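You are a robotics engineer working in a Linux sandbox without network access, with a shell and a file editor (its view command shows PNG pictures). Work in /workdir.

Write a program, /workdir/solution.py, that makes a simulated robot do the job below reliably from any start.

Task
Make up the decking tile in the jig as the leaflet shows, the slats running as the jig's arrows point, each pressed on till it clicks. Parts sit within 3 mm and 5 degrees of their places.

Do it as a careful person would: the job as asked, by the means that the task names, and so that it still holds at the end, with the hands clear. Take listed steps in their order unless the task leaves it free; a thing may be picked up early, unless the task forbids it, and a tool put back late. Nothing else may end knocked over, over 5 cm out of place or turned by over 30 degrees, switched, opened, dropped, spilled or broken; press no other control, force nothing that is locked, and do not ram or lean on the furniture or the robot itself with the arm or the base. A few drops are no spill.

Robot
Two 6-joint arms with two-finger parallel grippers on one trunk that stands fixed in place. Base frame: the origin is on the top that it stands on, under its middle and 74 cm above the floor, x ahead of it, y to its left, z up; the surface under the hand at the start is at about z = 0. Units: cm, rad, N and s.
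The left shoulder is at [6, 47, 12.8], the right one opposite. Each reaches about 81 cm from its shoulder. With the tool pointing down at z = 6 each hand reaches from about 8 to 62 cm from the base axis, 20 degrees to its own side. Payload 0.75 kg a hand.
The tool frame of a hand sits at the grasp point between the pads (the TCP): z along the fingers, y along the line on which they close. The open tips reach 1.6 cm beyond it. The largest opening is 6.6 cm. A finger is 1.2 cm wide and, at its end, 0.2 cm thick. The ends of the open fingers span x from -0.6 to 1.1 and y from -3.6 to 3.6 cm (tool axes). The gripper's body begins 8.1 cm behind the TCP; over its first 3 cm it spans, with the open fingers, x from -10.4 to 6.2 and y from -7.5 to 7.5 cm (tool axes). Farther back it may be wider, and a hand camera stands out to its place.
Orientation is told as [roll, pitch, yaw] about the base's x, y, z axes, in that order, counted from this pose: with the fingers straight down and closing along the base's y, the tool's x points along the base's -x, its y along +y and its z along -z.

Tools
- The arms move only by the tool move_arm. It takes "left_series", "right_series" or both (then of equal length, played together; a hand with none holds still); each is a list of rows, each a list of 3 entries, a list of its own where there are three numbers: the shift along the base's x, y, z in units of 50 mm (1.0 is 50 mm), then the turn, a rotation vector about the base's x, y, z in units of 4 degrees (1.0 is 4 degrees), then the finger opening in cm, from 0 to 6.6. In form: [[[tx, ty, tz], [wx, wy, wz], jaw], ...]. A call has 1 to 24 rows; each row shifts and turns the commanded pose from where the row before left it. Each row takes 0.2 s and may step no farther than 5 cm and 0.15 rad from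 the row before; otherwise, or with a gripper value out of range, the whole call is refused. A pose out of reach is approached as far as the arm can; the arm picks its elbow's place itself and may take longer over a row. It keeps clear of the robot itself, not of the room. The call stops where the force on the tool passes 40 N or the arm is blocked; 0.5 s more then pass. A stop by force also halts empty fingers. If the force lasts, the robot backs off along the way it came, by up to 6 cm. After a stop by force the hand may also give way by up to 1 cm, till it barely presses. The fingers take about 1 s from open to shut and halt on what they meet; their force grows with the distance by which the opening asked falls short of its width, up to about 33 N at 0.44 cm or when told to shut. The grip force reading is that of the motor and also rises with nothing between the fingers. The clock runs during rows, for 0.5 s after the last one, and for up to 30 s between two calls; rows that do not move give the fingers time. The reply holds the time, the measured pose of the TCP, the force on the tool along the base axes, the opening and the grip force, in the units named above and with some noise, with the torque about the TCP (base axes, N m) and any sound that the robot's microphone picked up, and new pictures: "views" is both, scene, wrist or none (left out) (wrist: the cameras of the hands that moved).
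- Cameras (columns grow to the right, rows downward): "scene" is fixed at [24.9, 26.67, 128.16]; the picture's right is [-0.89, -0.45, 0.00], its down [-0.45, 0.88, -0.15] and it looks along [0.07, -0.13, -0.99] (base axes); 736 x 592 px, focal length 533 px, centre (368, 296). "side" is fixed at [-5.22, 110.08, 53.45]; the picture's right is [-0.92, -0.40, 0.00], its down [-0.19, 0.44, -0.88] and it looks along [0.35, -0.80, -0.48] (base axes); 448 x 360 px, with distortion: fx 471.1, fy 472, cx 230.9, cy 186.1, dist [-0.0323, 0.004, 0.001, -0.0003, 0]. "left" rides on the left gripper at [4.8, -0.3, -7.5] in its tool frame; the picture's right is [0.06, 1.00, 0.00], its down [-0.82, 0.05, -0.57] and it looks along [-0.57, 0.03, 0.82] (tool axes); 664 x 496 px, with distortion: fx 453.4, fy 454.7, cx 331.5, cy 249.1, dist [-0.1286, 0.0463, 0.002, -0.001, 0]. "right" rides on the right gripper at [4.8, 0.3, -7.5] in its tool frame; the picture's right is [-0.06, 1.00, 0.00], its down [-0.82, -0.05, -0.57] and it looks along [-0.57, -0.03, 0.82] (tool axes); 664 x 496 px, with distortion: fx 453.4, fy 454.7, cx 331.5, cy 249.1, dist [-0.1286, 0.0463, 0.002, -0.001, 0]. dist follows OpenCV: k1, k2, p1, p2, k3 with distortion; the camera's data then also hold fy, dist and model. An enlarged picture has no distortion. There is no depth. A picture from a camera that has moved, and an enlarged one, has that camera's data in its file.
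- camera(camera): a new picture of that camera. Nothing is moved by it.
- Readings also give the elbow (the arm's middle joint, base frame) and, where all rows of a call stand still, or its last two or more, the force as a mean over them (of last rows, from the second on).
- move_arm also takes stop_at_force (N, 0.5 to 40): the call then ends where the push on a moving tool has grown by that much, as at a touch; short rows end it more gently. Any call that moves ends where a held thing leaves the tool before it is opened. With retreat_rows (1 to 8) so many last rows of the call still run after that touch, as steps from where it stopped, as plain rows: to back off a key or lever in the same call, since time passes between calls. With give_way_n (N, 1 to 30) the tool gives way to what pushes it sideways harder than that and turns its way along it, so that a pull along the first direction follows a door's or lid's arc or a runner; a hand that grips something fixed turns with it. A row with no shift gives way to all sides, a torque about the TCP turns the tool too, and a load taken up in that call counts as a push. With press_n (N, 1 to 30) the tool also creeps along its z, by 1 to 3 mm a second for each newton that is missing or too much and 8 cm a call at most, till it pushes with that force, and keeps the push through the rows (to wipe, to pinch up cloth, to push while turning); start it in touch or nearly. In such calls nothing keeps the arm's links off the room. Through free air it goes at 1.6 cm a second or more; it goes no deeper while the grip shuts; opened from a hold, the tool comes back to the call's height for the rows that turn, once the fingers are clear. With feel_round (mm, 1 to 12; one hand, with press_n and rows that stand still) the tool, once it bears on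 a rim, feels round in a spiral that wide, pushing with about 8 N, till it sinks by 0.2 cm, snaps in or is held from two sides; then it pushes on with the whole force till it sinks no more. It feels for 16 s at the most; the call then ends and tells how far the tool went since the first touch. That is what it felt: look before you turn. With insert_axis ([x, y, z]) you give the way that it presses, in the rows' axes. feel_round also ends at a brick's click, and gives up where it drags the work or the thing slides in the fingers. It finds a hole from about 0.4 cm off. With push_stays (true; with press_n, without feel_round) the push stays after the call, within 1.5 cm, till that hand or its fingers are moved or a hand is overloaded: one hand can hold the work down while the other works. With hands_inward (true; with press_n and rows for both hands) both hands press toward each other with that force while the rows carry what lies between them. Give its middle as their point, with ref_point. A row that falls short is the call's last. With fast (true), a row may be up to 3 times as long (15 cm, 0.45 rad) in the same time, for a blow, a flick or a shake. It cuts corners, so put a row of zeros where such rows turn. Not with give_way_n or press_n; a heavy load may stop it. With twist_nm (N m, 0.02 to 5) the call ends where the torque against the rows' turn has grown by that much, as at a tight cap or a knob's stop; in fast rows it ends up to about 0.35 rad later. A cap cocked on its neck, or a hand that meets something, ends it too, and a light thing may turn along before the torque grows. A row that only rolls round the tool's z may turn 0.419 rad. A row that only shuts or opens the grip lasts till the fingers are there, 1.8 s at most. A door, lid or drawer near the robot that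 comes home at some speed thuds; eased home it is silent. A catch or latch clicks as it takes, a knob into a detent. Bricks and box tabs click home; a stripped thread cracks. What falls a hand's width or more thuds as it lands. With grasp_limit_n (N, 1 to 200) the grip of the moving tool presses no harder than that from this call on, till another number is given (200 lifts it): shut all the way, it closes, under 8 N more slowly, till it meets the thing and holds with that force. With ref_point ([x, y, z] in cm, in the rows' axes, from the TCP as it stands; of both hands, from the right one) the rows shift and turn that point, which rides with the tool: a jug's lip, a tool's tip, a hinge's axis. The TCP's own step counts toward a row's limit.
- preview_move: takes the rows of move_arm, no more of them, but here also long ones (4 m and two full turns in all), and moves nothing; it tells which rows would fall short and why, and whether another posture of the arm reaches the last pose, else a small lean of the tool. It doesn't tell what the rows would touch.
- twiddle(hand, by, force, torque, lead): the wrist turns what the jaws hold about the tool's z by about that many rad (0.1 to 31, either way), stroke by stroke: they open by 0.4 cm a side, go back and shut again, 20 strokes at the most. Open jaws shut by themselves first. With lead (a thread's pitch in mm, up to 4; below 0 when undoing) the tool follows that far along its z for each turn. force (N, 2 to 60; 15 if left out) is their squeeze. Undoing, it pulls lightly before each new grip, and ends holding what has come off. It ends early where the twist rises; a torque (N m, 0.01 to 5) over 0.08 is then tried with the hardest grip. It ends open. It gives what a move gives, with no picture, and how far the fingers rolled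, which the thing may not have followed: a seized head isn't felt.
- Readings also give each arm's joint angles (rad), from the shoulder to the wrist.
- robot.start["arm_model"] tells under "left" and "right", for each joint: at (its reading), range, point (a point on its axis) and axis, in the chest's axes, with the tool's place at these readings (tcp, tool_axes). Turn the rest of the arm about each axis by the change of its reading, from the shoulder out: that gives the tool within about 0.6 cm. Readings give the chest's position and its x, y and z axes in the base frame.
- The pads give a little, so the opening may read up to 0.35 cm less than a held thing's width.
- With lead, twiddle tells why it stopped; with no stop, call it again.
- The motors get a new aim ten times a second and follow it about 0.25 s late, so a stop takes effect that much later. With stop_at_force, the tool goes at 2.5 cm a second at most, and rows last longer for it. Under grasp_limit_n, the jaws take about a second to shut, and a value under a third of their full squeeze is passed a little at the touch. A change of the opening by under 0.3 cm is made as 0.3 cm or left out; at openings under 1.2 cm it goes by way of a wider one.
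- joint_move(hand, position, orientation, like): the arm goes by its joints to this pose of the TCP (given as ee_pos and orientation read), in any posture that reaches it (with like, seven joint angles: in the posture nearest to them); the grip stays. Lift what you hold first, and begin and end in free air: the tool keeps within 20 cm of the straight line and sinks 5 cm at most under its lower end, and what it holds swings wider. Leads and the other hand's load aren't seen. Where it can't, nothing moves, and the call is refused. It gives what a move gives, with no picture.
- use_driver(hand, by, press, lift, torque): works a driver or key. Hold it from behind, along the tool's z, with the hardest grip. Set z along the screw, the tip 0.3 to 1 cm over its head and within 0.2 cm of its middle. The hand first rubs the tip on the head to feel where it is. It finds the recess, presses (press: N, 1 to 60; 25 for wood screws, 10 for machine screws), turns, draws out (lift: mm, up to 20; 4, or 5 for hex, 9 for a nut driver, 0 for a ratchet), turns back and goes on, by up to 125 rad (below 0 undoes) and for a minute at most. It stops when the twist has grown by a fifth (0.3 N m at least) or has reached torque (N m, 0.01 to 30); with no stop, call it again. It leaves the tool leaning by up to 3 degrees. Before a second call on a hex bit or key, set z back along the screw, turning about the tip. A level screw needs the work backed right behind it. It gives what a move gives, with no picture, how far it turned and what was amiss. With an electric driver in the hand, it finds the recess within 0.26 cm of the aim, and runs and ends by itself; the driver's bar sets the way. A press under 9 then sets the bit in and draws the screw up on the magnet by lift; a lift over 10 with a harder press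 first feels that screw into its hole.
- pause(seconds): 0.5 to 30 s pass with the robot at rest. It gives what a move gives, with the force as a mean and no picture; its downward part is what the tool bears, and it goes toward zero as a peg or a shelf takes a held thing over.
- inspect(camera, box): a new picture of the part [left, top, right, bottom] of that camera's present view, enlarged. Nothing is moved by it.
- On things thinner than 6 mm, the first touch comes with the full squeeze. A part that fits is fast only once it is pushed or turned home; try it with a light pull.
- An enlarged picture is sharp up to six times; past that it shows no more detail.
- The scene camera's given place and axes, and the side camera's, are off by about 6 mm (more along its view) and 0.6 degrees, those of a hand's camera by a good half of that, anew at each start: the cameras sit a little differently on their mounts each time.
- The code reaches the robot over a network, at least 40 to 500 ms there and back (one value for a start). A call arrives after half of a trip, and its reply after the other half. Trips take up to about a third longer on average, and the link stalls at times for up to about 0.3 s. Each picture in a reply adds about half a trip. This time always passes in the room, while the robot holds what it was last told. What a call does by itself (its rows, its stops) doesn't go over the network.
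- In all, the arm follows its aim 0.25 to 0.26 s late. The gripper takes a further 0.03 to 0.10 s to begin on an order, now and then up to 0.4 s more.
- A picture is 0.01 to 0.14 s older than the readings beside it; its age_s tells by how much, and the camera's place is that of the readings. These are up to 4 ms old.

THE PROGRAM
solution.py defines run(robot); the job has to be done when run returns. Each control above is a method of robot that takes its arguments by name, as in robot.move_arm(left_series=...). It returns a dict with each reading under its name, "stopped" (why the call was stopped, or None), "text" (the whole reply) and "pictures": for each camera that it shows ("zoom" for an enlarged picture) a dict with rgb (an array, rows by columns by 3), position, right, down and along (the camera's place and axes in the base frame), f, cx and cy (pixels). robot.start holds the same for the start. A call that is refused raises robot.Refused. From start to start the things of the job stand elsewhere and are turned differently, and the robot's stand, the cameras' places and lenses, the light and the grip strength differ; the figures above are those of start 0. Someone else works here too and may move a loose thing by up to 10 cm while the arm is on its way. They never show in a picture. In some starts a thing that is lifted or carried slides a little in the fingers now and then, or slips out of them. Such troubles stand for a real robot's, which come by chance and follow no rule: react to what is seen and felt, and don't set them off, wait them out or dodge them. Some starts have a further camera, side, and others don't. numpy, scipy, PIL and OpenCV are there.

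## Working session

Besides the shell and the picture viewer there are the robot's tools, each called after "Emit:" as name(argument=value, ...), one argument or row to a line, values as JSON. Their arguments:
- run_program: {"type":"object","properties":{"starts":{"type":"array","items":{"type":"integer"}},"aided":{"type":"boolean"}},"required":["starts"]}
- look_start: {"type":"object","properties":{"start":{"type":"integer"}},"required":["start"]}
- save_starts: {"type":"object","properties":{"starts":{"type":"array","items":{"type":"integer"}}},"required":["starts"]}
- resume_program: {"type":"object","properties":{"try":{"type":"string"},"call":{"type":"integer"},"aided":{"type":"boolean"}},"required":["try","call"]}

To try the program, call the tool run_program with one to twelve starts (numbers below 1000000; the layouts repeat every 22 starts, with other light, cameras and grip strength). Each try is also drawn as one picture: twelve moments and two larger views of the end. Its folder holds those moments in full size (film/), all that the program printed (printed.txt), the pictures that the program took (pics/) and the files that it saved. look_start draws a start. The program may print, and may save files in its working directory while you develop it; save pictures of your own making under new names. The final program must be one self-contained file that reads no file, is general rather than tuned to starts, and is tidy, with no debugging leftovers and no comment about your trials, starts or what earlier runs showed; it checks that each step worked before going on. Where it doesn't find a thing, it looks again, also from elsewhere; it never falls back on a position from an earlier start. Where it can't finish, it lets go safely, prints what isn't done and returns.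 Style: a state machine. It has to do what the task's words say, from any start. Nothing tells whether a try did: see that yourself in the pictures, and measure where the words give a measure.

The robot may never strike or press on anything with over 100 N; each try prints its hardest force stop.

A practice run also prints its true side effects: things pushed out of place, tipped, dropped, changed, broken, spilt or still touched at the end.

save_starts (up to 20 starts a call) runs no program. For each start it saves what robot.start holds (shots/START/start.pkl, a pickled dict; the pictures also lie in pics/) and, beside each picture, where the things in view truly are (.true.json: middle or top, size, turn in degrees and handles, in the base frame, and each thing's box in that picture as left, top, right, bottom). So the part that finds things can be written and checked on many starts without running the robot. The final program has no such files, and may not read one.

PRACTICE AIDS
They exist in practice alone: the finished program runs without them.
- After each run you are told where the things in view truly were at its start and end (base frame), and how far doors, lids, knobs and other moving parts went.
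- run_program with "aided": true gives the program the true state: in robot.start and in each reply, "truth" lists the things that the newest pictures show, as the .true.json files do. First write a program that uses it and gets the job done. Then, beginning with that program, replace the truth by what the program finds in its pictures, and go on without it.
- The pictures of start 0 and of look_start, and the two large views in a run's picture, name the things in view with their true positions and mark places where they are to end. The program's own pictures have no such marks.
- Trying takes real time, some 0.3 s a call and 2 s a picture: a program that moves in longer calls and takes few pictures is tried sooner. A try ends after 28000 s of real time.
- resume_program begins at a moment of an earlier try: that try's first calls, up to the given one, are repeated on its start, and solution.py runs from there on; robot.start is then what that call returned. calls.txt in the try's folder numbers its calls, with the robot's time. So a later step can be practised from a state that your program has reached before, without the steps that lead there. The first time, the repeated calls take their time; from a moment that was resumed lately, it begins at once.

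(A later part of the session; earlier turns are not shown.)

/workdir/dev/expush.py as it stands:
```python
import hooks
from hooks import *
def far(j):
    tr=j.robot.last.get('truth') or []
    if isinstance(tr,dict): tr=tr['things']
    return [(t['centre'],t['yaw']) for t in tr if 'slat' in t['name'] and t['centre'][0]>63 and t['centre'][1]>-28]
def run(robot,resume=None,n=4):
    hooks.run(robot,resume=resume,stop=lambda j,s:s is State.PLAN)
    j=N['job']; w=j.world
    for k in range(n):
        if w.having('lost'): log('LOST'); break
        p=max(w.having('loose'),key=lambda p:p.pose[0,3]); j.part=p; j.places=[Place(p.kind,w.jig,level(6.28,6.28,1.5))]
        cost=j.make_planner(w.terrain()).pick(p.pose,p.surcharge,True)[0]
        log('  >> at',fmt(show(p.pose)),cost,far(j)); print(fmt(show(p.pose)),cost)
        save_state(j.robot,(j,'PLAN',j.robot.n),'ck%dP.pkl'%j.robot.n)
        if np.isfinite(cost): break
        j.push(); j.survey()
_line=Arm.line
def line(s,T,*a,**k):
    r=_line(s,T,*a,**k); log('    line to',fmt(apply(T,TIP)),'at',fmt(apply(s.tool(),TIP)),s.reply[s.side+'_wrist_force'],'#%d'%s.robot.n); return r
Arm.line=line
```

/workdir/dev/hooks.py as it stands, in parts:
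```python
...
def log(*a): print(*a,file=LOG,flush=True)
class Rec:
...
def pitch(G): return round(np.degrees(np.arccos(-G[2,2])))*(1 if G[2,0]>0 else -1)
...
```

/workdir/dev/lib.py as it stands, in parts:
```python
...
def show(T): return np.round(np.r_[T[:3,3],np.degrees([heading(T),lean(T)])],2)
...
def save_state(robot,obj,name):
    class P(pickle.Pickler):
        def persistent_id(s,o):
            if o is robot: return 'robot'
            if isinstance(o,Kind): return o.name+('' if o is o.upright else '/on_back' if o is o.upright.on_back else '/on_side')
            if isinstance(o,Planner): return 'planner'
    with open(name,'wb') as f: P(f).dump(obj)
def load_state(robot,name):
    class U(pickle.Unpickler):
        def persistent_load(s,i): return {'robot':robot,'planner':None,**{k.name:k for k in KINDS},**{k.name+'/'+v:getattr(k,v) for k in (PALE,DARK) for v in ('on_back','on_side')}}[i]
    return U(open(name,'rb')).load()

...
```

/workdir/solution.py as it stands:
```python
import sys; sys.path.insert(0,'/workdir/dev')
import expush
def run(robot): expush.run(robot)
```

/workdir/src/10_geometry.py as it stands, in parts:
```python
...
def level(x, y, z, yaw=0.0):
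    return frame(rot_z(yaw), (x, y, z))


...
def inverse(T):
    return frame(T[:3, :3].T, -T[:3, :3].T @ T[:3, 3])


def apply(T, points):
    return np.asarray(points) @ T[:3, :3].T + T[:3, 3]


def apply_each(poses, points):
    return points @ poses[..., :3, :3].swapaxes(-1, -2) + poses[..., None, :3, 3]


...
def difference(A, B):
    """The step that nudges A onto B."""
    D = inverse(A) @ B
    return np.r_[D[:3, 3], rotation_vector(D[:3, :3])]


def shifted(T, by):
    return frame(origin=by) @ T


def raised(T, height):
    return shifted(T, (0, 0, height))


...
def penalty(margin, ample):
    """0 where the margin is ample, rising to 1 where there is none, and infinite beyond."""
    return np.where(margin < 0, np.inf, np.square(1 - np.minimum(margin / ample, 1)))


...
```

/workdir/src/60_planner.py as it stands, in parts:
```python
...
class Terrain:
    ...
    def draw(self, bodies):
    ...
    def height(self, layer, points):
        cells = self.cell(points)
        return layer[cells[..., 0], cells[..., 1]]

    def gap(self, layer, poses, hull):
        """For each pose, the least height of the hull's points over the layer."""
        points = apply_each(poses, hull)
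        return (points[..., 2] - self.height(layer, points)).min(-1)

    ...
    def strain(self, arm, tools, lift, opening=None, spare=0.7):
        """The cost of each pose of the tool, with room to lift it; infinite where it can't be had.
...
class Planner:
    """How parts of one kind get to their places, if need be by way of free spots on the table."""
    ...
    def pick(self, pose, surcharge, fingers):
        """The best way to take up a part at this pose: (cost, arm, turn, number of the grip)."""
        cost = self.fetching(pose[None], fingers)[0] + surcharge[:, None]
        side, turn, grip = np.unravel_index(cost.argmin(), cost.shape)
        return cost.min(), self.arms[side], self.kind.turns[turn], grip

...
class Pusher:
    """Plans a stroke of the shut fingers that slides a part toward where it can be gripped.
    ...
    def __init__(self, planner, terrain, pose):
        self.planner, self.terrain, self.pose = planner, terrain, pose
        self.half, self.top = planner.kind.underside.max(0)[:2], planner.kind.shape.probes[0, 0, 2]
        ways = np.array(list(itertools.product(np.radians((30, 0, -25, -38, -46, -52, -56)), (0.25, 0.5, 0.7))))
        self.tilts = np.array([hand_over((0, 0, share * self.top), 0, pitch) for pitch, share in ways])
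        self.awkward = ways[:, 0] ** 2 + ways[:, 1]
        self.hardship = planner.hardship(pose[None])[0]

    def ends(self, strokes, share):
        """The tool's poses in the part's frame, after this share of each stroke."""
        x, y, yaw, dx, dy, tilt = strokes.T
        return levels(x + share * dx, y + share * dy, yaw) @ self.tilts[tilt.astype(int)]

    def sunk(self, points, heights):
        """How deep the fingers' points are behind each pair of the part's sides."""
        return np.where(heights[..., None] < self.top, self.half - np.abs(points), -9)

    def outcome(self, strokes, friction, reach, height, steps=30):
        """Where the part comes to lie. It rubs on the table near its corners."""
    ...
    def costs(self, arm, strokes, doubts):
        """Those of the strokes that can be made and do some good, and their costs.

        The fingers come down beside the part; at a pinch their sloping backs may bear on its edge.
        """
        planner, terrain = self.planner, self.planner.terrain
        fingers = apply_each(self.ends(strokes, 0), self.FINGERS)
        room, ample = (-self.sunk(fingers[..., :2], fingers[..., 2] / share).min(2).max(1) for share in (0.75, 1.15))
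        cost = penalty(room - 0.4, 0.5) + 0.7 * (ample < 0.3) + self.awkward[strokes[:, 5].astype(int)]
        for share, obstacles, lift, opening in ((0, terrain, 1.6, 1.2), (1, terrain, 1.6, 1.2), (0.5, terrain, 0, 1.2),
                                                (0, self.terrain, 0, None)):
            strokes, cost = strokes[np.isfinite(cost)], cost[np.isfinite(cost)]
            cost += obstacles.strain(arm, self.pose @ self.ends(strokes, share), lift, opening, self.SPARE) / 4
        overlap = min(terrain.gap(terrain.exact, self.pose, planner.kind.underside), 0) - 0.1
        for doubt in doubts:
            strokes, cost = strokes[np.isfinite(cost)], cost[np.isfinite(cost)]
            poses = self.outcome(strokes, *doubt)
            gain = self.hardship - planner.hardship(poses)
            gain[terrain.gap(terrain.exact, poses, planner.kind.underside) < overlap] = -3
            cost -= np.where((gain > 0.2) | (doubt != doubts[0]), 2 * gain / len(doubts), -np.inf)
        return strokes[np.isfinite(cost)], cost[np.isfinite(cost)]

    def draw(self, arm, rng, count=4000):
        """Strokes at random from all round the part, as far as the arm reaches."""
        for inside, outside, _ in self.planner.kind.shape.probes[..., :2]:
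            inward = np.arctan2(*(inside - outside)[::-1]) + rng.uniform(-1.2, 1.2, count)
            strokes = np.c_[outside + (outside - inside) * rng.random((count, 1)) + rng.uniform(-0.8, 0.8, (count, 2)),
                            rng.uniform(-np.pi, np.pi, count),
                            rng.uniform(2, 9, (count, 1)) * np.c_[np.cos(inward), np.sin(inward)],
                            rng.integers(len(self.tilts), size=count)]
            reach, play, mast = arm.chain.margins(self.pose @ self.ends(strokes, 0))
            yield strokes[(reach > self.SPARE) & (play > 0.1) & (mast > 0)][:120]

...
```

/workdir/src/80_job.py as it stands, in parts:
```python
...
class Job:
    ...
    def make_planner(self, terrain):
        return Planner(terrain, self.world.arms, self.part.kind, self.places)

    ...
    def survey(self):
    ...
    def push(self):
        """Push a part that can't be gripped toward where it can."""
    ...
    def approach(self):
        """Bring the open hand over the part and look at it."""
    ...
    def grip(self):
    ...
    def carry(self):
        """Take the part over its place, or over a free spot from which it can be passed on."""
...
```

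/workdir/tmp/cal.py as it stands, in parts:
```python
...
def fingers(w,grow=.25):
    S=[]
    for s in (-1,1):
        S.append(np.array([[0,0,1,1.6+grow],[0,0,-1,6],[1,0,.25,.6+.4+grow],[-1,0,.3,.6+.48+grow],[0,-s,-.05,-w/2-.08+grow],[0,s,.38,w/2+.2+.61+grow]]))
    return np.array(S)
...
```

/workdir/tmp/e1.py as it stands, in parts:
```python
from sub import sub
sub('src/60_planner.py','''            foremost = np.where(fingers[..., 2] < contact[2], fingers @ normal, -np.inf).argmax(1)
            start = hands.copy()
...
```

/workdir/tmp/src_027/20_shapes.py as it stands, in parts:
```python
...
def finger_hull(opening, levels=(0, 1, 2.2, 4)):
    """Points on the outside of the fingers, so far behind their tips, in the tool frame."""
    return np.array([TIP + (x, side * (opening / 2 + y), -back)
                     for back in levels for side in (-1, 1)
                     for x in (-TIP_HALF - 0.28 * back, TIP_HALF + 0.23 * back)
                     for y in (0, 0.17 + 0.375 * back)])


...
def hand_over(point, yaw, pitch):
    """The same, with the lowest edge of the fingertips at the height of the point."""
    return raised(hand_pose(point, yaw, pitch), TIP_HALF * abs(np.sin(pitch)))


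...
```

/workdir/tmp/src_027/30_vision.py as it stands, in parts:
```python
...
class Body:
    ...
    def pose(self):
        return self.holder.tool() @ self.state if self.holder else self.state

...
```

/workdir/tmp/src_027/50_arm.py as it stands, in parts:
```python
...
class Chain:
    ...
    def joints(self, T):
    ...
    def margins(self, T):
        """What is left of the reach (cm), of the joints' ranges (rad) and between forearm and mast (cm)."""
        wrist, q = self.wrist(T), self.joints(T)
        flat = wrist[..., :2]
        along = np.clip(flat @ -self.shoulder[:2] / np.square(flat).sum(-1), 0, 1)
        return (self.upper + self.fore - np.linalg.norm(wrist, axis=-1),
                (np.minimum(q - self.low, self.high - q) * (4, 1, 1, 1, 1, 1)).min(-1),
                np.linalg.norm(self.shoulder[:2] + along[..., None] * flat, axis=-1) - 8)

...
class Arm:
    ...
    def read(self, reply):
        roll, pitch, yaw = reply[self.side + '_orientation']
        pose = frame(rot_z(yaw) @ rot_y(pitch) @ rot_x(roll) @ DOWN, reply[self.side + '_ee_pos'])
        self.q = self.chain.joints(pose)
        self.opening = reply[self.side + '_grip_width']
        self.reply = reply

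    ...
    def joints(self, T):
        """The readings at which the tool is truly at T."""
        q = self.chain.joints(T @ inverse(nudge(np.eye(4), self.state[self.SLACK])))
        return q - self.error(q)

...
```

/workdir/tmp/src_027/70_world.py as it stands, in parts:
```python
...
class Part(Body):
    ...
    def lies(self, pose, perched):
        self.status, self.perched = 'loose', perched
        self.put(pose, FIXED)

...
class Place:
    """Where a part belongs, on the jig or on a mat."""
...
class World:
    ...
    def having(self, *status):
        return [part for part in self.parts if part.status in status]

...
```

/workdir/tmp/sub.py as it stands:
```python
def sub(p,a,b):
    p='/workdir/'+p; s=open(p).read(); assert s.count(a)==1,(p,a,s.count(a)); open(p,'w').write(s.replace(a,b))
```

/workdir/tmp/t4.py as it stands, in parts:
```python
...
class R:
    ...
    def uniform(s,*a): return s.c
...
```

```bash
cd /workdir; for s in 5 27 49; do echo; grep -E ">>|line|settle|#[0-9]+ [a-z]|LOST" runs/028_start$s/log.txt | grep -v " ov" | cut -c1-170; done
```

```text
FIND_JIG #0 t=0 call=0 sim=0
CALIBRATE #5 t=18 call=18 sim=16
SURVEY #29 t=129 call=124 sim=115
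  >> at [76 -14.6 0 110.2 0] inf []
  >> push [76 -14.6 0 110.2 0] right pitch -52 yaw 24 from [77.3 -21.5 1.3] to [74.3 -19.4 1.3]
    line to [77.3 -21.5 1.6] at [77.4 -21.8 1.6] [2.3, 0.1, 3.1] #33
    settle 2.0 in 2 [4.9 -2.1 3.8 -0.6 -0.3 0.5]
    line to [74.3 -19.4 1.3] at [74.5 -19.3 2.1] [19.2, 7.8, -3.7] #36
    line to [75.1 -19.7 4.7] at [75.2 -19.5 5.3] [1.6, -0.1, -5.0] #37
  >> at [75.4 -12.9 0 104.2 0] inf []
  >> push [75.4 -12.9 0 104.2 0] right pitch -56 yaw 28 from [77 -19.7 1.3] to [73.5 -17.4 1.3]
    line to [77 -19.7 1.6] at [77.1 -19.9 1.5] [-15.4, -5.0, 3.1] #43
    settle 1.0 in 0 [-1.3 -2.4 -1.5 0.5 0 0.3]
    line to [73.5 -17.4 1.3] at [74 -17.9 1.4] [18.1, 5.3, -5.2] #44
    line to [74.6 -18.3 4] at [74.9 -18.6 4.1] [1.3, -0.2, -5.0] #45
  >> at [74.8 -11.4 0 95.8 0] inf []
  >> push [74.8 -11.4 0 95.8 0] right pitch -52 yaw 23 from [75.5 -18.4 1.3] to [73.6 -17.5 1.3]
    line to [75.5 -18.4 1.6] at [75.6 -18.8 1.6] [1.7, 1.4, 3.1] #51
    settle 0.4 in 2 [1 -0.5 -0.5 -0.7 -0.8 0.6]
    line to [73.6 -17.5 1.3] at [73.8 -18 1.4] [17.9, 8.6, -4.2] #54
    line to [74.5 -18.3 4] at [74.5 -18.4 4.1] [2.2, 2.0, -4.4] #55
  >> at [74.7 -11.4 0 95.4 0] inf []
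  >> push [74.7 -11.4 0 95.4 0] NONE

FIND_JIG #0 t=0 call=0 sim=0
CALIBRATE #5 t=18 call=17 sim=17
SURVEY #27 t=126 call=121 sim=115
  >> at [75.8 -14.7 0 110.1 0] inf []
  >> push [75.8 -14.7 0 110.1 0] right pitch -56 yaw 31 from [77.3 -21.6 1.3] to [73.4 -18.6 1.3]
    line to [77.3 -21.6 1.6] at [77.4 -22 1.7] [2.0, 0.2, 3.4] #31
    settle 1.0 in 2 [2.5 -2 -0.1 -0.1 0 0.1]
    line to [73.4 -18.6 1.3] at [73.5 -18.5 1.6] [15.6, 4.2, -6.4] #34
    line to [74.1 -18.9 4.2] at [74.1 -18.6 4.4] [1.9, 0.4, -5.8] #35
  >> at [75.2 -12.3 0 100.5 0] inf []
  >> push [75.2 -12.3 0 100.5 0] right pitch -56 yaw 25 from [77.1 -19 1.6] to [74.7 -17.2 1.6]
    line to [77.1 -19 1.9] at [77.1 -19.4 1.8] [-1.9, -0.1, 3.4] #41
    settle 1.0 in 2 [-0.3 -2.5 -0.4 0.4 -0.6 -0.2]
    line to [74.7 -17.2 1.6] at [75.1 -17.7 1.9] [19.5, 8.0, -4.4] #44
    line to [75.6 -18.2 4.5] at [75.7 -17.9 4.8] [1.7, 1.5, -5.1] #45
  >> at [74.6 -11.4 0 95.8 0] inf []
  >> push [74.6 -11.4 0 95.8 0] right pitch -56 yaw 12 from [75.3 -18.9 1.3] to [73.2 -17.4 1.3]
    line to [75.3 -18.9 1.6] at [75.2 -19.1 1.7] [-10.1, -7.0, 4.8] #51
    settle 0.7 in 1 [-1.4 -1.7 -0.2 -0.5 -0.1 0]
    line to [73.2 -17.4 1.3] at [73.5 -18.2 1.4] [13.2, 6.7, -7.2] #53
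    line to [74.1 -18.6 4] at [74.1 -18.8 3.8] [1.9, 0.9, -6.1] #54
  >> at [74.3 -11.2 0 92.3 0] inf []
  >> push [74.3 -11.2 0 92.3 0] right pitch -46 yaw 20 from [74.8 -19 1.2] to [72.9 -17.4 1.2]
    line to [74.8 -19 1.5] at [75 -19.4 1.6] [-0.3, 0.6, 3.5] #60
    settle 0.9 in 2 [2.3 -1 1.6 -0.1 0.3 0.2]
    line to [72.9 -17.4 1.2] at [73 -17.5 2] [19.8, 10.0, -3.4] #63
    line to [73.5 -18 4.6] at [73.6 -17.8 5.3] [2.2, 1.1, -5.2] #64

FIND_JIG #0 t=0 call=0 sim=0
CALIBRATE #5 t=22 call=21 sim=17
SURVEY #25 t=120 call=116 sim=102
  >> at [75.8 -14.9 0 109.4 0] inf []
  >> push [75.8 -14.9 0 109.4 0] right pitch -56 yaw 15 from [78.1 -21.3 1.7] to [72.6 -18 1.7]
    line to [78.1 -21.3 2] at [78.2 -21.7 1.8] [-5.2, -2.3, 2.5] #29
    settle 1.8 in 2 [0.4 -4.5 1.8 -0.2 -0.7 0.2]
    line to [72.6 -18 1.7] at [72.5 -18.1 1.8] [12.1, 7.5, -5.8] #32
    line to [73.1 -18.5 4.4] at [72.8 -17.9 4.5] [0.5, 1.0, -5.6] #33
  >> at [74.5 -11.6 0 89.6 0] inf []
  >> push [74.5 -11.6 0 89.6 0] NONE
  >> at [74.5 -11.6 0 89.5 0] inf []
  >> push [74.5 -11.6 0 89.5 0] NONE
  >> at [74.5 -11.6 0 89.5 0] inf []
  >> push [74.5 -11.6 0 89.5 0] NONE
```

```bash
cd /workdir; ls runs/028_start49/*.pkl; cat >> dev/expush.py <<'E'
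def manual(robot,resume,plans):
    R=Rec(robot); j,_,R.n=load_state(R,resume); N['job']=j; N['state']=None; w=j.world
    for (u,v,z,pitch_,du,dv) in plans:
        p=max(w.having('loose'),key=lambda p:p.pose[0,3]); j.part=p; j.places=[Place(p.kind,w.jig,level(6.28,6.28,1.5))]
        P=p.pose if p.pose[1,0]>0 else p.pose@level(0,0,0,np.pi)
        a=apply(P,(u,v,z)); yaw=np.arctan2(a[1]+47,a[0]-6); start=hand_over(a,yaw,np.radians(-pitch_)); end=shifted(start,P[:3,:3]@(du,dv,0))
        Pusher.stroke=lambda s,k:(w.arms[1],start,end)
        log('  >> at',fmt(show(p.pose)),(u,v,z,pitch_,du,dv),w.arms[1].chain.margins(start)[0]); j.push(); j.survey()
    p=max(w.having('loose'),key=lambda p:p.pose[0,3]); log('  >> at',fmt(show(p.pose)))
    save_state(R,(j,'PLAN',R.n),'ck%dP.pkl'%R.n)
E
printf "import sys; sys.path.insert(0,'/workdir/dev')\nimport expush\ndef run(robot): expush.manual(robot,'/workdir/runs/028_start49/ck39P.pkl',[(-5,-1.2,1.3,56,-1,3),(-5,-2.4,1.2,56,-1.5,4)])\n" > solution.py
```

```text
runs/028_start49/ck25S.pkl
runs/028_start49/ck26P.pkl
runs/028_start49/ck36P.pkl
runs/028_start49/ck37P.pkl
runs/028_start49/ck38P.pkl
```

```bash
cd /workdir; sed -i 's/ck39P/ck38P/' solution.py
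```

```text
(no output)
```

Emit:
resume_program(
  try="028_start49",
  call=38,
)

```text
start 49: the program ran to its end; ended at 188 s after 20 calls; force stops 0; side effects: none; picture: runs/029_start49/film.png
truly, at the start (base frame, cm): corner joiner middle [54.1, 39.8, 0.9], turned -62.0 degrees; tile mat middle [32.2, 50.8, 1.1], turned 10.0 degrees; tile mat middle [23.2, 30.9, 1.1], turned -71.0 degrees; tile mat middle [41.2, 31.6, 1.1], turned -83.0 degrees; tile mat middle [55.0, 52.0, 1.1], turned 101.0 degrees; dark slat middle [18.3, 4.9, 0.9], turned -56.0 degrees; pale slat middle [31.6, -22.4, 0.9], turned -96.0 degrees; dark slat middle [13.3, -25.3, 0.9], turned -100.0 degrees; dark slat middle [56.5, -13.7, 0.9], turned -97.0 degrees; pale slat middle [50.4, -15.2, 0.9], turned -87.0 degrees; dark slat middle [23.6, -25.6, 0.9], turned -69.0 degrees; dark slat middle [22.4, -36.6, 0.9], turned 171.0 degrees; pale slat middle [55.5, 1.4, 0.9], turned 90.0 degrees; dark slat middle [40.6, -18.6, 0.9], turned -103.0 degrees; dark slat middle [60.7, -36.5, 0.9], turned 151.0 degrees; pale slat middle [41.8, -33.6, 0.9], turned 102.0 degrees
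truly, at the end (base frame, cm): corner joiner middle [54.1, 39.8, 0.9], turned -62.0 degrees; tile mat middle [32.2, 50.8, 1.1], turned 10.0 degrees; tile mat middle [23.2, 30.9, 1.1], turned -71.0 degrees; tile mat middle [41.2, 31.6, 1.1], turned -83.0 degrees; tile mat middle [55.0, 52.0, 1.1], turned 101.0 degrees; dark slat middle [18.3, 4.9, 0.9], turned -56.0 degrees; pale slat middle [31.6, -22.4, 0.9], turned -96.0 degrees; dark slat middle [13.3, -25.3, 0.9], turned -100.0 degrees; dark slat middle [56.5, -13.7, 0.9], turned -97.0 degrees; pale slat middle [50.4, -15.2, 0.9], turned -87.0 degrees; dark slat middle [23.6, -25.6, 0.9], turned -69.0 degrees; dark slat middle [22.4, -36.6, 0.9], turned 171.0 degrees; pale slat middle [55.5, 1.4, 0.9], turned 90.0 degrees; dark slat middle [40.6, -18.6, 0.9], turned -103.0 degrees; dark slat middle [60.7, -36.5, 0.9], turned 151.0 degrees; pale slat middle [41.8, -33.6, 0.9], turned 102.0 degrees
```

```bash
cd /workdir; grep -E ">>|line|settle|#[0-9]+ [a-z]|LOST" runs/029_start49/log.txt | grep -v " ov" | cut -c1-170
```

```text
  >> at [74.5 -11.6 0 89.5 0] (-5, -1.2, 1.3, 56, -1, 3) 2.256131956263559
    line to [75.7 -16.6 2] at [75.9 -16.8 2.3] [-14.6, -7.0, 3.0] #41
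    settle 2.3 in 2 [-5.7 -4.4 -1.3 -0.3 -0.2 0.2]
    line to [72.7 -17.6 1.7] at [72.6 -17.5 2.3] [13.3, 7.0, -0.5] #44
    line to [73.3 -17.2 4.9] at [72.8 -17.2 3.9] [1.1, 1.2, -6.3] #45
  >> at [74.5 -11.6 0 89.6 0] (-5, -2.4, 1.2, 56, -1.5, 4) 1.1578467977819216
    line to [76.9 -16.6 1.9] at [77 -17.2 1.9] [3.0, 0.9, 3.8] #51
    settle 2.8 in 2 [-2 -7 0.4 0.3 -1.4 -0.5]
    line to [72.9 -18.1 1.6] at [72.5 -17.8 1.8] [15.1, 7.2, -2.9] #54
    line to [73.1 -17.6 4.4] at [72.5 -17.3 3.8] [0.9, -0.1, -5.9] #55
  >> at [69.7 -12.2 0 87.6 0]
```

```bash
cd /workdir/tmp; python - <<'E'
from sub import sub
sub('src/60_planner.py','''        overlap = min(terrain.gap(terrain.exact, self.pose, planner.kind.underside), 0) - 0.1
        for doubt''','''        for doubt''')
sub('src/60_planner.py','''            poses = self.outcome(strokes, *doubt)
            gain = self.hardship - planner.hardship(poses)
            gain[terrain.gap(terrain.exact, poses, planner.kind.underside) < overlap] = -3
''','''            gain = self.before - self.hardship(self.outcome(strokes, *doubt))
''')
sub('src/60_planner.py','''        self.hardship = planner.hardship(pose[None])[0]
''','''        self.before = self.hardship(pose[None])[0]

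    def hardship(self, poses):
        """The planner's, and more for each point at which the part would be in something else."""
        terrain, points = self.planner.terrain, apply_each(poses, self.planner.kind.underside)
        return self.planner.hardship(poses) + 3 * (terrain.height(terrain.exact, points) > points[..., 2] + 0.2).sum(1)
''')
sub('src/60_planner.py','''        planner, terrain = self.planner, self.planner.terrain
        fingers''','''        terrain = self.planner.terrain
        fingers''')
sub('src/60_planner.py','(0.25, 0.5, 0.7))))','(0.3, 0.7))))')
sub('src/60_planner.py','''rng.uniform(-np.pi, np.pi, count),''','''outward + 0.35 * rng.standard_cauchy(count),''')
sub('src/60_planner.py','''        for inside, outside, _ in self.planner''','''        outward = np.arctan2(*-apply(inverse(self.pose), arm.chain.shoulder)[1::-1])
        for inside, outside, _ in self.planner''')
sub('src/60_planner.py','count=4000','count=8000')
sub('src/60_planner.py','penalty(room - 0.4, 0.5)','penalty(room - 0.3, 0.6)')
E
cd ..; python tmp/pushsim.py 5 6 v & python tmp/pushsim.py 4 4 > tmp/o4.txt; python tmp/pushsim.py 19 3 v >> tmp/o4.txt; wait; cat tmp/o4.txt
```

```text
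   [75.6 -15 110] pitch 56 yaw 16 [78 -21.4 1.7] [72.9 -17.6 1.7] 
   [73.5 -11.2 89.6] pitch 52 yaw 33 [69.8 -8.6 0.9] [71.8 -10.1 0.9] 
NONE2 [73.9 -11.3 89.4] inf
   [75.7 -14.6 110] pitch 56 yaw 15 [77.7 -21.3 1.7] [72.6 -17.5 1.7] 
   [75.4 -13.4 106] pitch 52 yaw 25 [76.7 -20.3 0.9] [72.7 -17.8 0.9] 
   [74.5 -11.6 90.9] pitch 52 yaw 12 [75.4 -18.8 0.9] [69.1 -16.4 0.9] 
   [74.4 -11.5 90.4] pitch 56 yaw 18 [75.8 -19.3 1.7] [73.3 -17.5 1.7] 
   [74.4 -11.4 89.6] pitch 56 yaw 37 [75.3 -19.1 1.7] [73.2 -17.3 1.7] 
   [74.3 -11.2 88.6] pitch 52 yaw 35 [71 -10.9 0.9] [72.6 -13.8 0.9] 
   [74.6 -11.3 90.1] pitch 46 yaw 28 [70.7 -15.4 0.9] [72.7 -16.7 0.9] 
NONE7 [74.8 -11.4 92.1] inf
   [75.7 -15.1 110] pitch 56 yaw 15 [78.2 -21.8 1.7] [72.8 -17.6 1.7] 
   [73.4 -11.4 83] pitch 56 yaw 17 [75.9 -16.2 1.7] [70.1 -15.3 1.7] 
ok2 [69.8 -10.5 58.2] 4.6
   [76.4 -15.9 110] pitch 56 yaw 18 [78.6 -22.7 1.7] [73.4 -18.5 1.7] 
   [74.8 -12.7 83] pitch 46 yaw 29 [74.1 -20.2 0.9] [71.5 -17.4 0.9] 
   [74.4 -11.9 75.6] pitch 52 yaw 18 [75.6 -17.2 1.6] [68.1 -15.2 1.6] 
ok3 [70.4 -10.5 36.9] 3.6
   [75.3 -15 110] pitch 56 yaw 14 [77.9 -21.1 1.7] [73 -17.8 1.7] 
   [73 -11.6 86.6] pitch 52 yaw 19 [75.2 -16.1 1.6] [67.8 -15.8 1.6] 
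ok2 [68.4 -11.2 54.1] 3.5
   [75.3 -15.4 110] pitch 52 yaw 26 [77.4 -22.4 0.9] [70.9 -18 0.9] 
   [73 -12 85.9] pitch 52 yaw 18 [75.4 -16.8 1.6] [67.8 -15.5 1.6] 
ok2 [68.6 -10.7 48.1] 3.3
5 NONE2[75.6 -15 110] NONE7[75.7 -14.6 110] ok2 ok3 ok2 ok2 132s
4 ok1 ok1 ok1 ok1 39s
   [-1.8 -23.8 105] pitch 52 yaw 169 [-5.5 -26 1.6] [6.5 -25.9 1.6] 
ok1 [8.1 -22.3 133.4] 1.8
   [-1.7 -23.5 105] pitch 56 yaw 167 [-5.2 -24.4 1.7] [8.7 -22.2 1.7] 
ok1 [12 -21 113.6] 1.6
   [-1.7 -24 105] pitch 56 yaw 178 [-5.7 -27.4 1.7] [6.4 -25.3 1.7] 
ok1 [7.2 -21.8 142.8] 1.8
19 ok1 ok1 ok1 26s
```

```bash
cd /workdir; cat > tmp/hook5.py <<'E'
import sys; sys.argv=['x','5','0']; exec(open('/workdir/tmp/pushsim.py').read().split('for trial in')[0])
for at in ((74.5,-11.6,90),(73.5,-11.2,89.6)):
  pose=level(at[0],at[1],0,np.radians(at[2])); p.lies(pose,False); T=w.terrain(); P=Pusher(Planner(w.terrain(without=[p]),w.arms,DARK,places),T,pose); arm=w.arms[1]
  print(at,'h',P.before)
  for u,off,d in ((-5,.9,(-1.5,4)),(-5,1.2,(-1.5,4)),(-4.5,1.1,(-1.5,4)),(-4.5,1.1,(0,4)),(-4,1.0,(-2,4))):
      S=np.array([[u,-1.8-off,np.radians(22-at[2]),*d,13]])
      tool=pose@P.ends(S,0); fingers=apply_each(P.ends(S,0),P.FINGERS)
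      room=-P.sunk(fingers[...,:2],fingers[...,2]/.75).min(2).max(1); o=np.concatenate([P.outcome(S,*d) for d in P.DOUBTS])
      print(u,off,d,'reach %.2f'%(arm.chain.margins(tool)[0][0]),'room %.2f'%room[0],*[fmt(show(x)[[0,1,3]]) for x in o],P.hardship(o),P.costs(arm,S,P.DOUBTS)[1])
  D=list(P.draw(arm,np.random.default_rng(0))); print([len(x) for x in D]); print([len(P.costs(arm,x,P.DOUBTS[:1])[1]) for x in D])
print(len(DARK.underside),DARK.shape.probes[:6,0])
E
python tmp/hook5.py
```

```text
(74.5, -11.6, 90) h 54.03883819828556
-5 0.9 (-1.5, 4) reach 0.84 room 0.41 [72.6 -12.2 71.2] [72.5 -12 70.6] [72.6 -12.3 70.8] [42.39 42.12 42.12] []
-5 1.2 (-1.5, 4) reach 0.57 room 0.71 [72.5 -12.2 70.6] [72.6 -12 71] [72.5 -12.3 70.3] [42.07 42.39 41.79] []
-4.5 1.1 (-1.5, 4) reach 0.46 room 0.61 [72.4 -12.2 71.1] [72.3 -12.1 70.6] [72.4 -12.4 70.8] [41.81 41.54 41.52] []
-4.5 1.1 (0, 4) reach 0.46 room 0.61 [72.2 -11.3 71.8] [72 -11.3 71] [72.2 -11.3 71.6] [45.45 44.85 45.45] []
-4 1.0 (-2, 4) reach 0.35 room 0.51 [72.3 -12.3 71.1] [72.3 -12.1 71.6] [72.3 -12.5 70.7] [41.4  41.8  41.01] []
[0, 0, 0, 0, 0, 0, 0, 0, 0, 0, 120, 120, 120, 120, 120, 120, 120, 120, 120, 120]
[0, 0, 0, 0, 0, 0, 0, 0, 0, 0, 0, 0, 0, 0, 0, 0, 0, 0, 0, 0]
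(73.5, -11.2, 89.6) h 57.64481720886402
-5 0.9 (-1.5, 4) reach 1.64 room 0.41 [71.6 -11.8 70.8] [71.5 -11.6 70.2] [71.6 -11.9 70.4] [40.05 39.8  39.78] []
-5 1.2 (-1.5, 4) reach 1.36 room 0.71 [71.5 -11.8 70.2] [71.6 -11.6 70.6] [71.5 -11.9 69.9] [39.74 40.07 39.46] []
-4.5 1.1 (-1.5, 4) reach 1.25 room 0.61 [71.4 -11.8 70.7] [71.3 -11.7 70.2] [71.4 -12 70.4] [39.48 39.22 39.19] []
-4.5 1.1 (0, 4) reach 1.25 room 0.61 [71.2 -10.9 71.4] [71 -10.9 70.6] [71.2 -10.9 71.2] [43.17 42.58 43.17] []
-4 1.0 (-2, 4) reach 1.12 room 0.51 [71.3 -11.9 70.7] [71.3 -11.7 71.2] [71.3 -12.1 70.3] [39.07 39.48 38.68] []
[29, 0, 0, 0, 0, 0, 0, 0, 0, 0, 120, 120, 120, 120, 120, 120, 120, 120, 120, 120]
[0, 0, 0, 0, 0, 0, 0, 0, 0, 0, 1, 2, 11, 8, 11, 3, 1, 3, 7, 3]
17 [[-4.26 -1.17  1.77]
 [-2.56 -1.17  1.77]
 [-0.85 -1.17  1.77]
 [ 0.85 -1.17  1.77]
 [ 2.56 -1.17  1.77]
 [ 4.26 -1.17  1.77]]
```

```bash
cd /workdir; cat >> tmp/hook5.py <<'E'
print(arm.chain.low,arm.chain.high,arm.chain.joints(tool),arm.chain.margins(tool))
for sh in (0,.5,1):
    t=pose@P.ends(S,sh); TT=P.planner.terrain; print(TT.gap(TT.tight,t,BODY_HULL),TT.gap(TT.tight,t,finger_hull(.6)),TT.strain(arm,t,1.6,1.2,.35),T.strain(arm,t,0,None,.35),arm.chain.margins(raised(t,1.6)))
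E
python tmp/hook5.py | tail -4
```

```text
[-1.12 -1.82  0.03 -3.05  0.12 -3.05] [1.33 1.22 3.11 3.05 2.2  3.05] [[ 0.44  1.16  0.58 -0.11  0.42  0.13]] (array([1.12]), array([0.06]), array([37.13]))
[0.95] [1.24] [inf] [inf] (array([1.07]), array([0.08]), array([37.13]))
[0.95] [1.24] [0.57] [0.56] (array([3.3]), array([0.19]), array([37.14]))
[0.95] [1.24] [inf] [inf] (array([5.54]), array([0.09]), array([37.15]))
```

```bash
cd /workdir/tmp; python - <<'E'
from sub import sub
sub('src/50_arm.py','(4, 1, 1, 1, 1, 1)','(4, 3, 1, 1, 1, 1)')
E
cd ..; python tmp/pushsim.py 5 10 v > tmp/o5.txt & python tmp/pushsim.py r 14 > tmp/o4.txt; wait; cat tmp/o5.txt tmp/o4.txt
```

```text
   [75.6 -15 110] pitch 52 yaw 20 [77.8 -21.7 0.9] [71.4 -17.7 0.9] 
   [74.4 -11.9 96.6] pitch 52 yaw 9 [74.1 -19 0.9] [72.8 -17.8 0.9] 
   [74.4 -11.9 96.6] pitch 52 yaw 13 [76 -19.8 0.9] [73.2 -17.8 0.9] 
   [74.1 -11.1 92.5] pitch 46 yaw 29 [74.4 -18 0.9] [72 -16.4 0.9] 
   [73.8 -10.3 87.6] pitch 56 yaw 24 [76.6 -15.4 1.7] [73.2 -16.6 1.7] 
   [72.1 -10.6 72.4] pitch 56 yaw 16 [74 -13.5 1.7] [65.2 -14.9 1.7] 
ok6 [67.2 -9.7 41.4] 2.7
   [75.7 -14.6 110] pitch 52 yaw 25 [77.8 -21.8 0.9] [71.6 -17.8 0.9] 
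   [74.4 -11.9 87.6] pitch 56 yaw 16 [76.9 -16.9 1.7] [70.8 -16.5 1.7] 
ok2 [71.3 -11.3 55.4] 4.6
   [75.7 -15.1 110] pitch 52 yaw 27 [78 -22.4 0.9] [71.1 -17.7 0.9] 
   [73.3 -11.5 82] pitch 56 yaw 11 [75.6 -15.9 1.7] [64.3 -15.1 1.7] 
ok2 [66.2 -10.4 36.5] 2.4
   [76.4 -15.9 110] pitch 56 yaw 15 [79.3 -22.3 1.7] [72 -17.4 1.7] 
   [74.2 -11.9 73.9] pitch 56 yaw 14 [76.4 -16 1.7] [67 -15.1 1.7] 
ok2 [69 -10.9 30.9] 2.9
   [75.3 -15 110] pitch 52 yaw 30 [77.8 -21.8 0.9] [71.3 -17.7 0.9] 
   [72.9 -11.6 82.6] pitch 56 yaw 9 [75 -15.2 1.7] [64 -15.3 1.7] 
ok2 [65.6 -11.1 39.7] 2.4
   [75.3 -15.4 110] pitch 52 yaw 23 [78.2 -21.8 1.6] [71 -17.5 1.6] 
   [72.8 -11.8 84.7] pitch 56 yaw 10 [75.7 -15.5 1.7] [65.5 -16 1.7] 
ok2 [66.4 -11.2 40.9] 2.4
   [76 -14.2 110] pitch 56 yaw 15 [78.5 -20.4 1.7] [74.1 -17.7 1.7] 
   [73.8 -11.2 93.2] pitch 52 yaw 42 [70.1 -10.2 0.9] [72.4 -11.8 0.9] 
   [74.6 -11.6 94.4] pitch 52 yaw 35 [71.6 -9.4 1.6] [73.4 -10.8 1.6] 
   [74.9 -11.6 94.5] pitch 52 yaw 22 [76.1 -18.8 0.9] [73.8 -17.8 0.9] 
   [74.6 -11.2 91] pitch 56 yaw 40 [71.8 -10.7 1.7] [73.4 -11.7 1.7] 
NONE5 [75.2 -11.4 92.7] inf
   [75.6 -14.8 110] pitch 52 yaw 25 [78 -22 0.9] [71.1 -17.5 0.9] 
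   [73.3 -11.2 80.8] pitch 56 yaw 14 [76.1 -15.5 1.7] [66.4 -15.3 1.7] 
ok2 [67.1 -10.6 42] 2.6
   [74.9 -15.4 110] pitch 52 yaw 35 [77.5 -21.8 0.9] [70.3 -17.6 0.9] 
   [72.3 -11.2 84.5] pitch 56 yaw 44 [74.6 -13.7 1.7] [65.5 -15 1.7] 
ok2 [66.6 -11 45.6] 2.6
   [75.3 -14.8 110] pitch 52 yaw 30 [77.5 -21.5 0.9] [70.7 -17.6 0.9] 
   [73 -11.5 83.2] pitch 52 yaw 16 [75.2 -14.8 1.6] [65.2 -14.9 1.6] 
ok2 [66.3 -10.7 40.2] 2.5
5 ok6 ok2 ok2 ok2 ok2 ok2 NONE5[76 -14.2 110] ok2 ok2 ok2 205s
r ok1 ok1 ok1 ok1 ok1 ok2 ok1 ok2 ok2 ok1 ok1 ok1 ok1 ok1 159s
```

```bash
cd /workdir/tmp; python - <<'E'
from sub import sub
sub('src/60_planner.py','''        self.before = self.hardship(pose[None])[0]

    def hardship(self, poses):
        """The planner's, and more for each point at which the part would be in something else."""
        terrain, points = self.planner.terrain, apply_each(poses, self.planner.kind.underside)
        return self.planner.hardship(poses) + 3 * (terrain.height(terrain.exact, points) > points[..., 2] + 0.2).sum(1)
''','''
    def gains(self, poses):
        """How much easier the part is to fetch from these poses, less for running into other things."""
        terrain, poses = self.planner.terrain, np.concatenate([[self.pose], poses])
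        points = apply_each(poses, self.planner.kind.underside)
        overlap = (terrain.height(terrain.exact, points) > points[..., 2] + 0.2).sum(1)
        hardship = self.planner.hardship(poses) + 3 * np.maximum(overlap, overlap[0])
        return hardship[0] - hardship[1:]
''')
sub('src/60_planner.py','gain = self.before - self.hardship(self.outcome(strokes, *doubt))','gain = self.gains(self.outcome(strokes, *doubt))')
sub('dev/expush.py','''        if np.isfinite(cost): break
''','''        if np.isfinite(cost):
            j.planner=j.make_planner(w.terrain()); _,a,j.turn,j.number=j.planner.pick(p.pose,p.surcharge,True); j.use(a)
            G=p.kind.grips[j.number]; log('  >> grip pitch',pitch(G),fmt(apply(G,TIP)))
            s=j.approach(); log('  >>',s)
            if s is State.GRIP: s=j.grip(); log('  >>',s)
            if s is State.CARRY: s=j.carry(); log('  >>',s,fmt(mm(difference(inverse(G),p.state@j.turn)))); break
            j.survey(); continue
''')
sub('dev/expush.py','n=4','n=7')
E
cd ..; printf "import sys; sys.path.insert(0,'/workdir/dev')\nimport expush\ndef run(robot): expush.run(robot)\n" > solution.py; python tmp/pushsim.py 5 1 v
```

```text
   [75.6 -15 110] pitch 52 yaw 20 [77.8 -21.7 0.9] [71.4 -17.7 0.9] 
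   [74.4 -11.9 96.6] pitch 52 yaw 9 [74.1 -19 0.9] [72.8 -17.8 0.9] 
   [74.4 -11.9 96.6] pitch 52 yaw 13 [76 -19.8 0.9] [73.2 -17.8 0.9] 
   [74.1 -11.1 92.5] pitch 46 yaw 25 [74.5 -18.3 0.9] [72.4 -16.5 0.9] 
   [73.8 -10.3 88] pitch 56 yaw 28 [76.6 -15.4 1.7] [73 -16.8 1.7] 
   [72 -10.6 72.3] pitch 56 yaw 19 [74.5 -12.5 1.7] [64.6 -12.8 1.7] 
ok6 [64.2 -9.3 45.2] 2.3
5 ok6 39s
```

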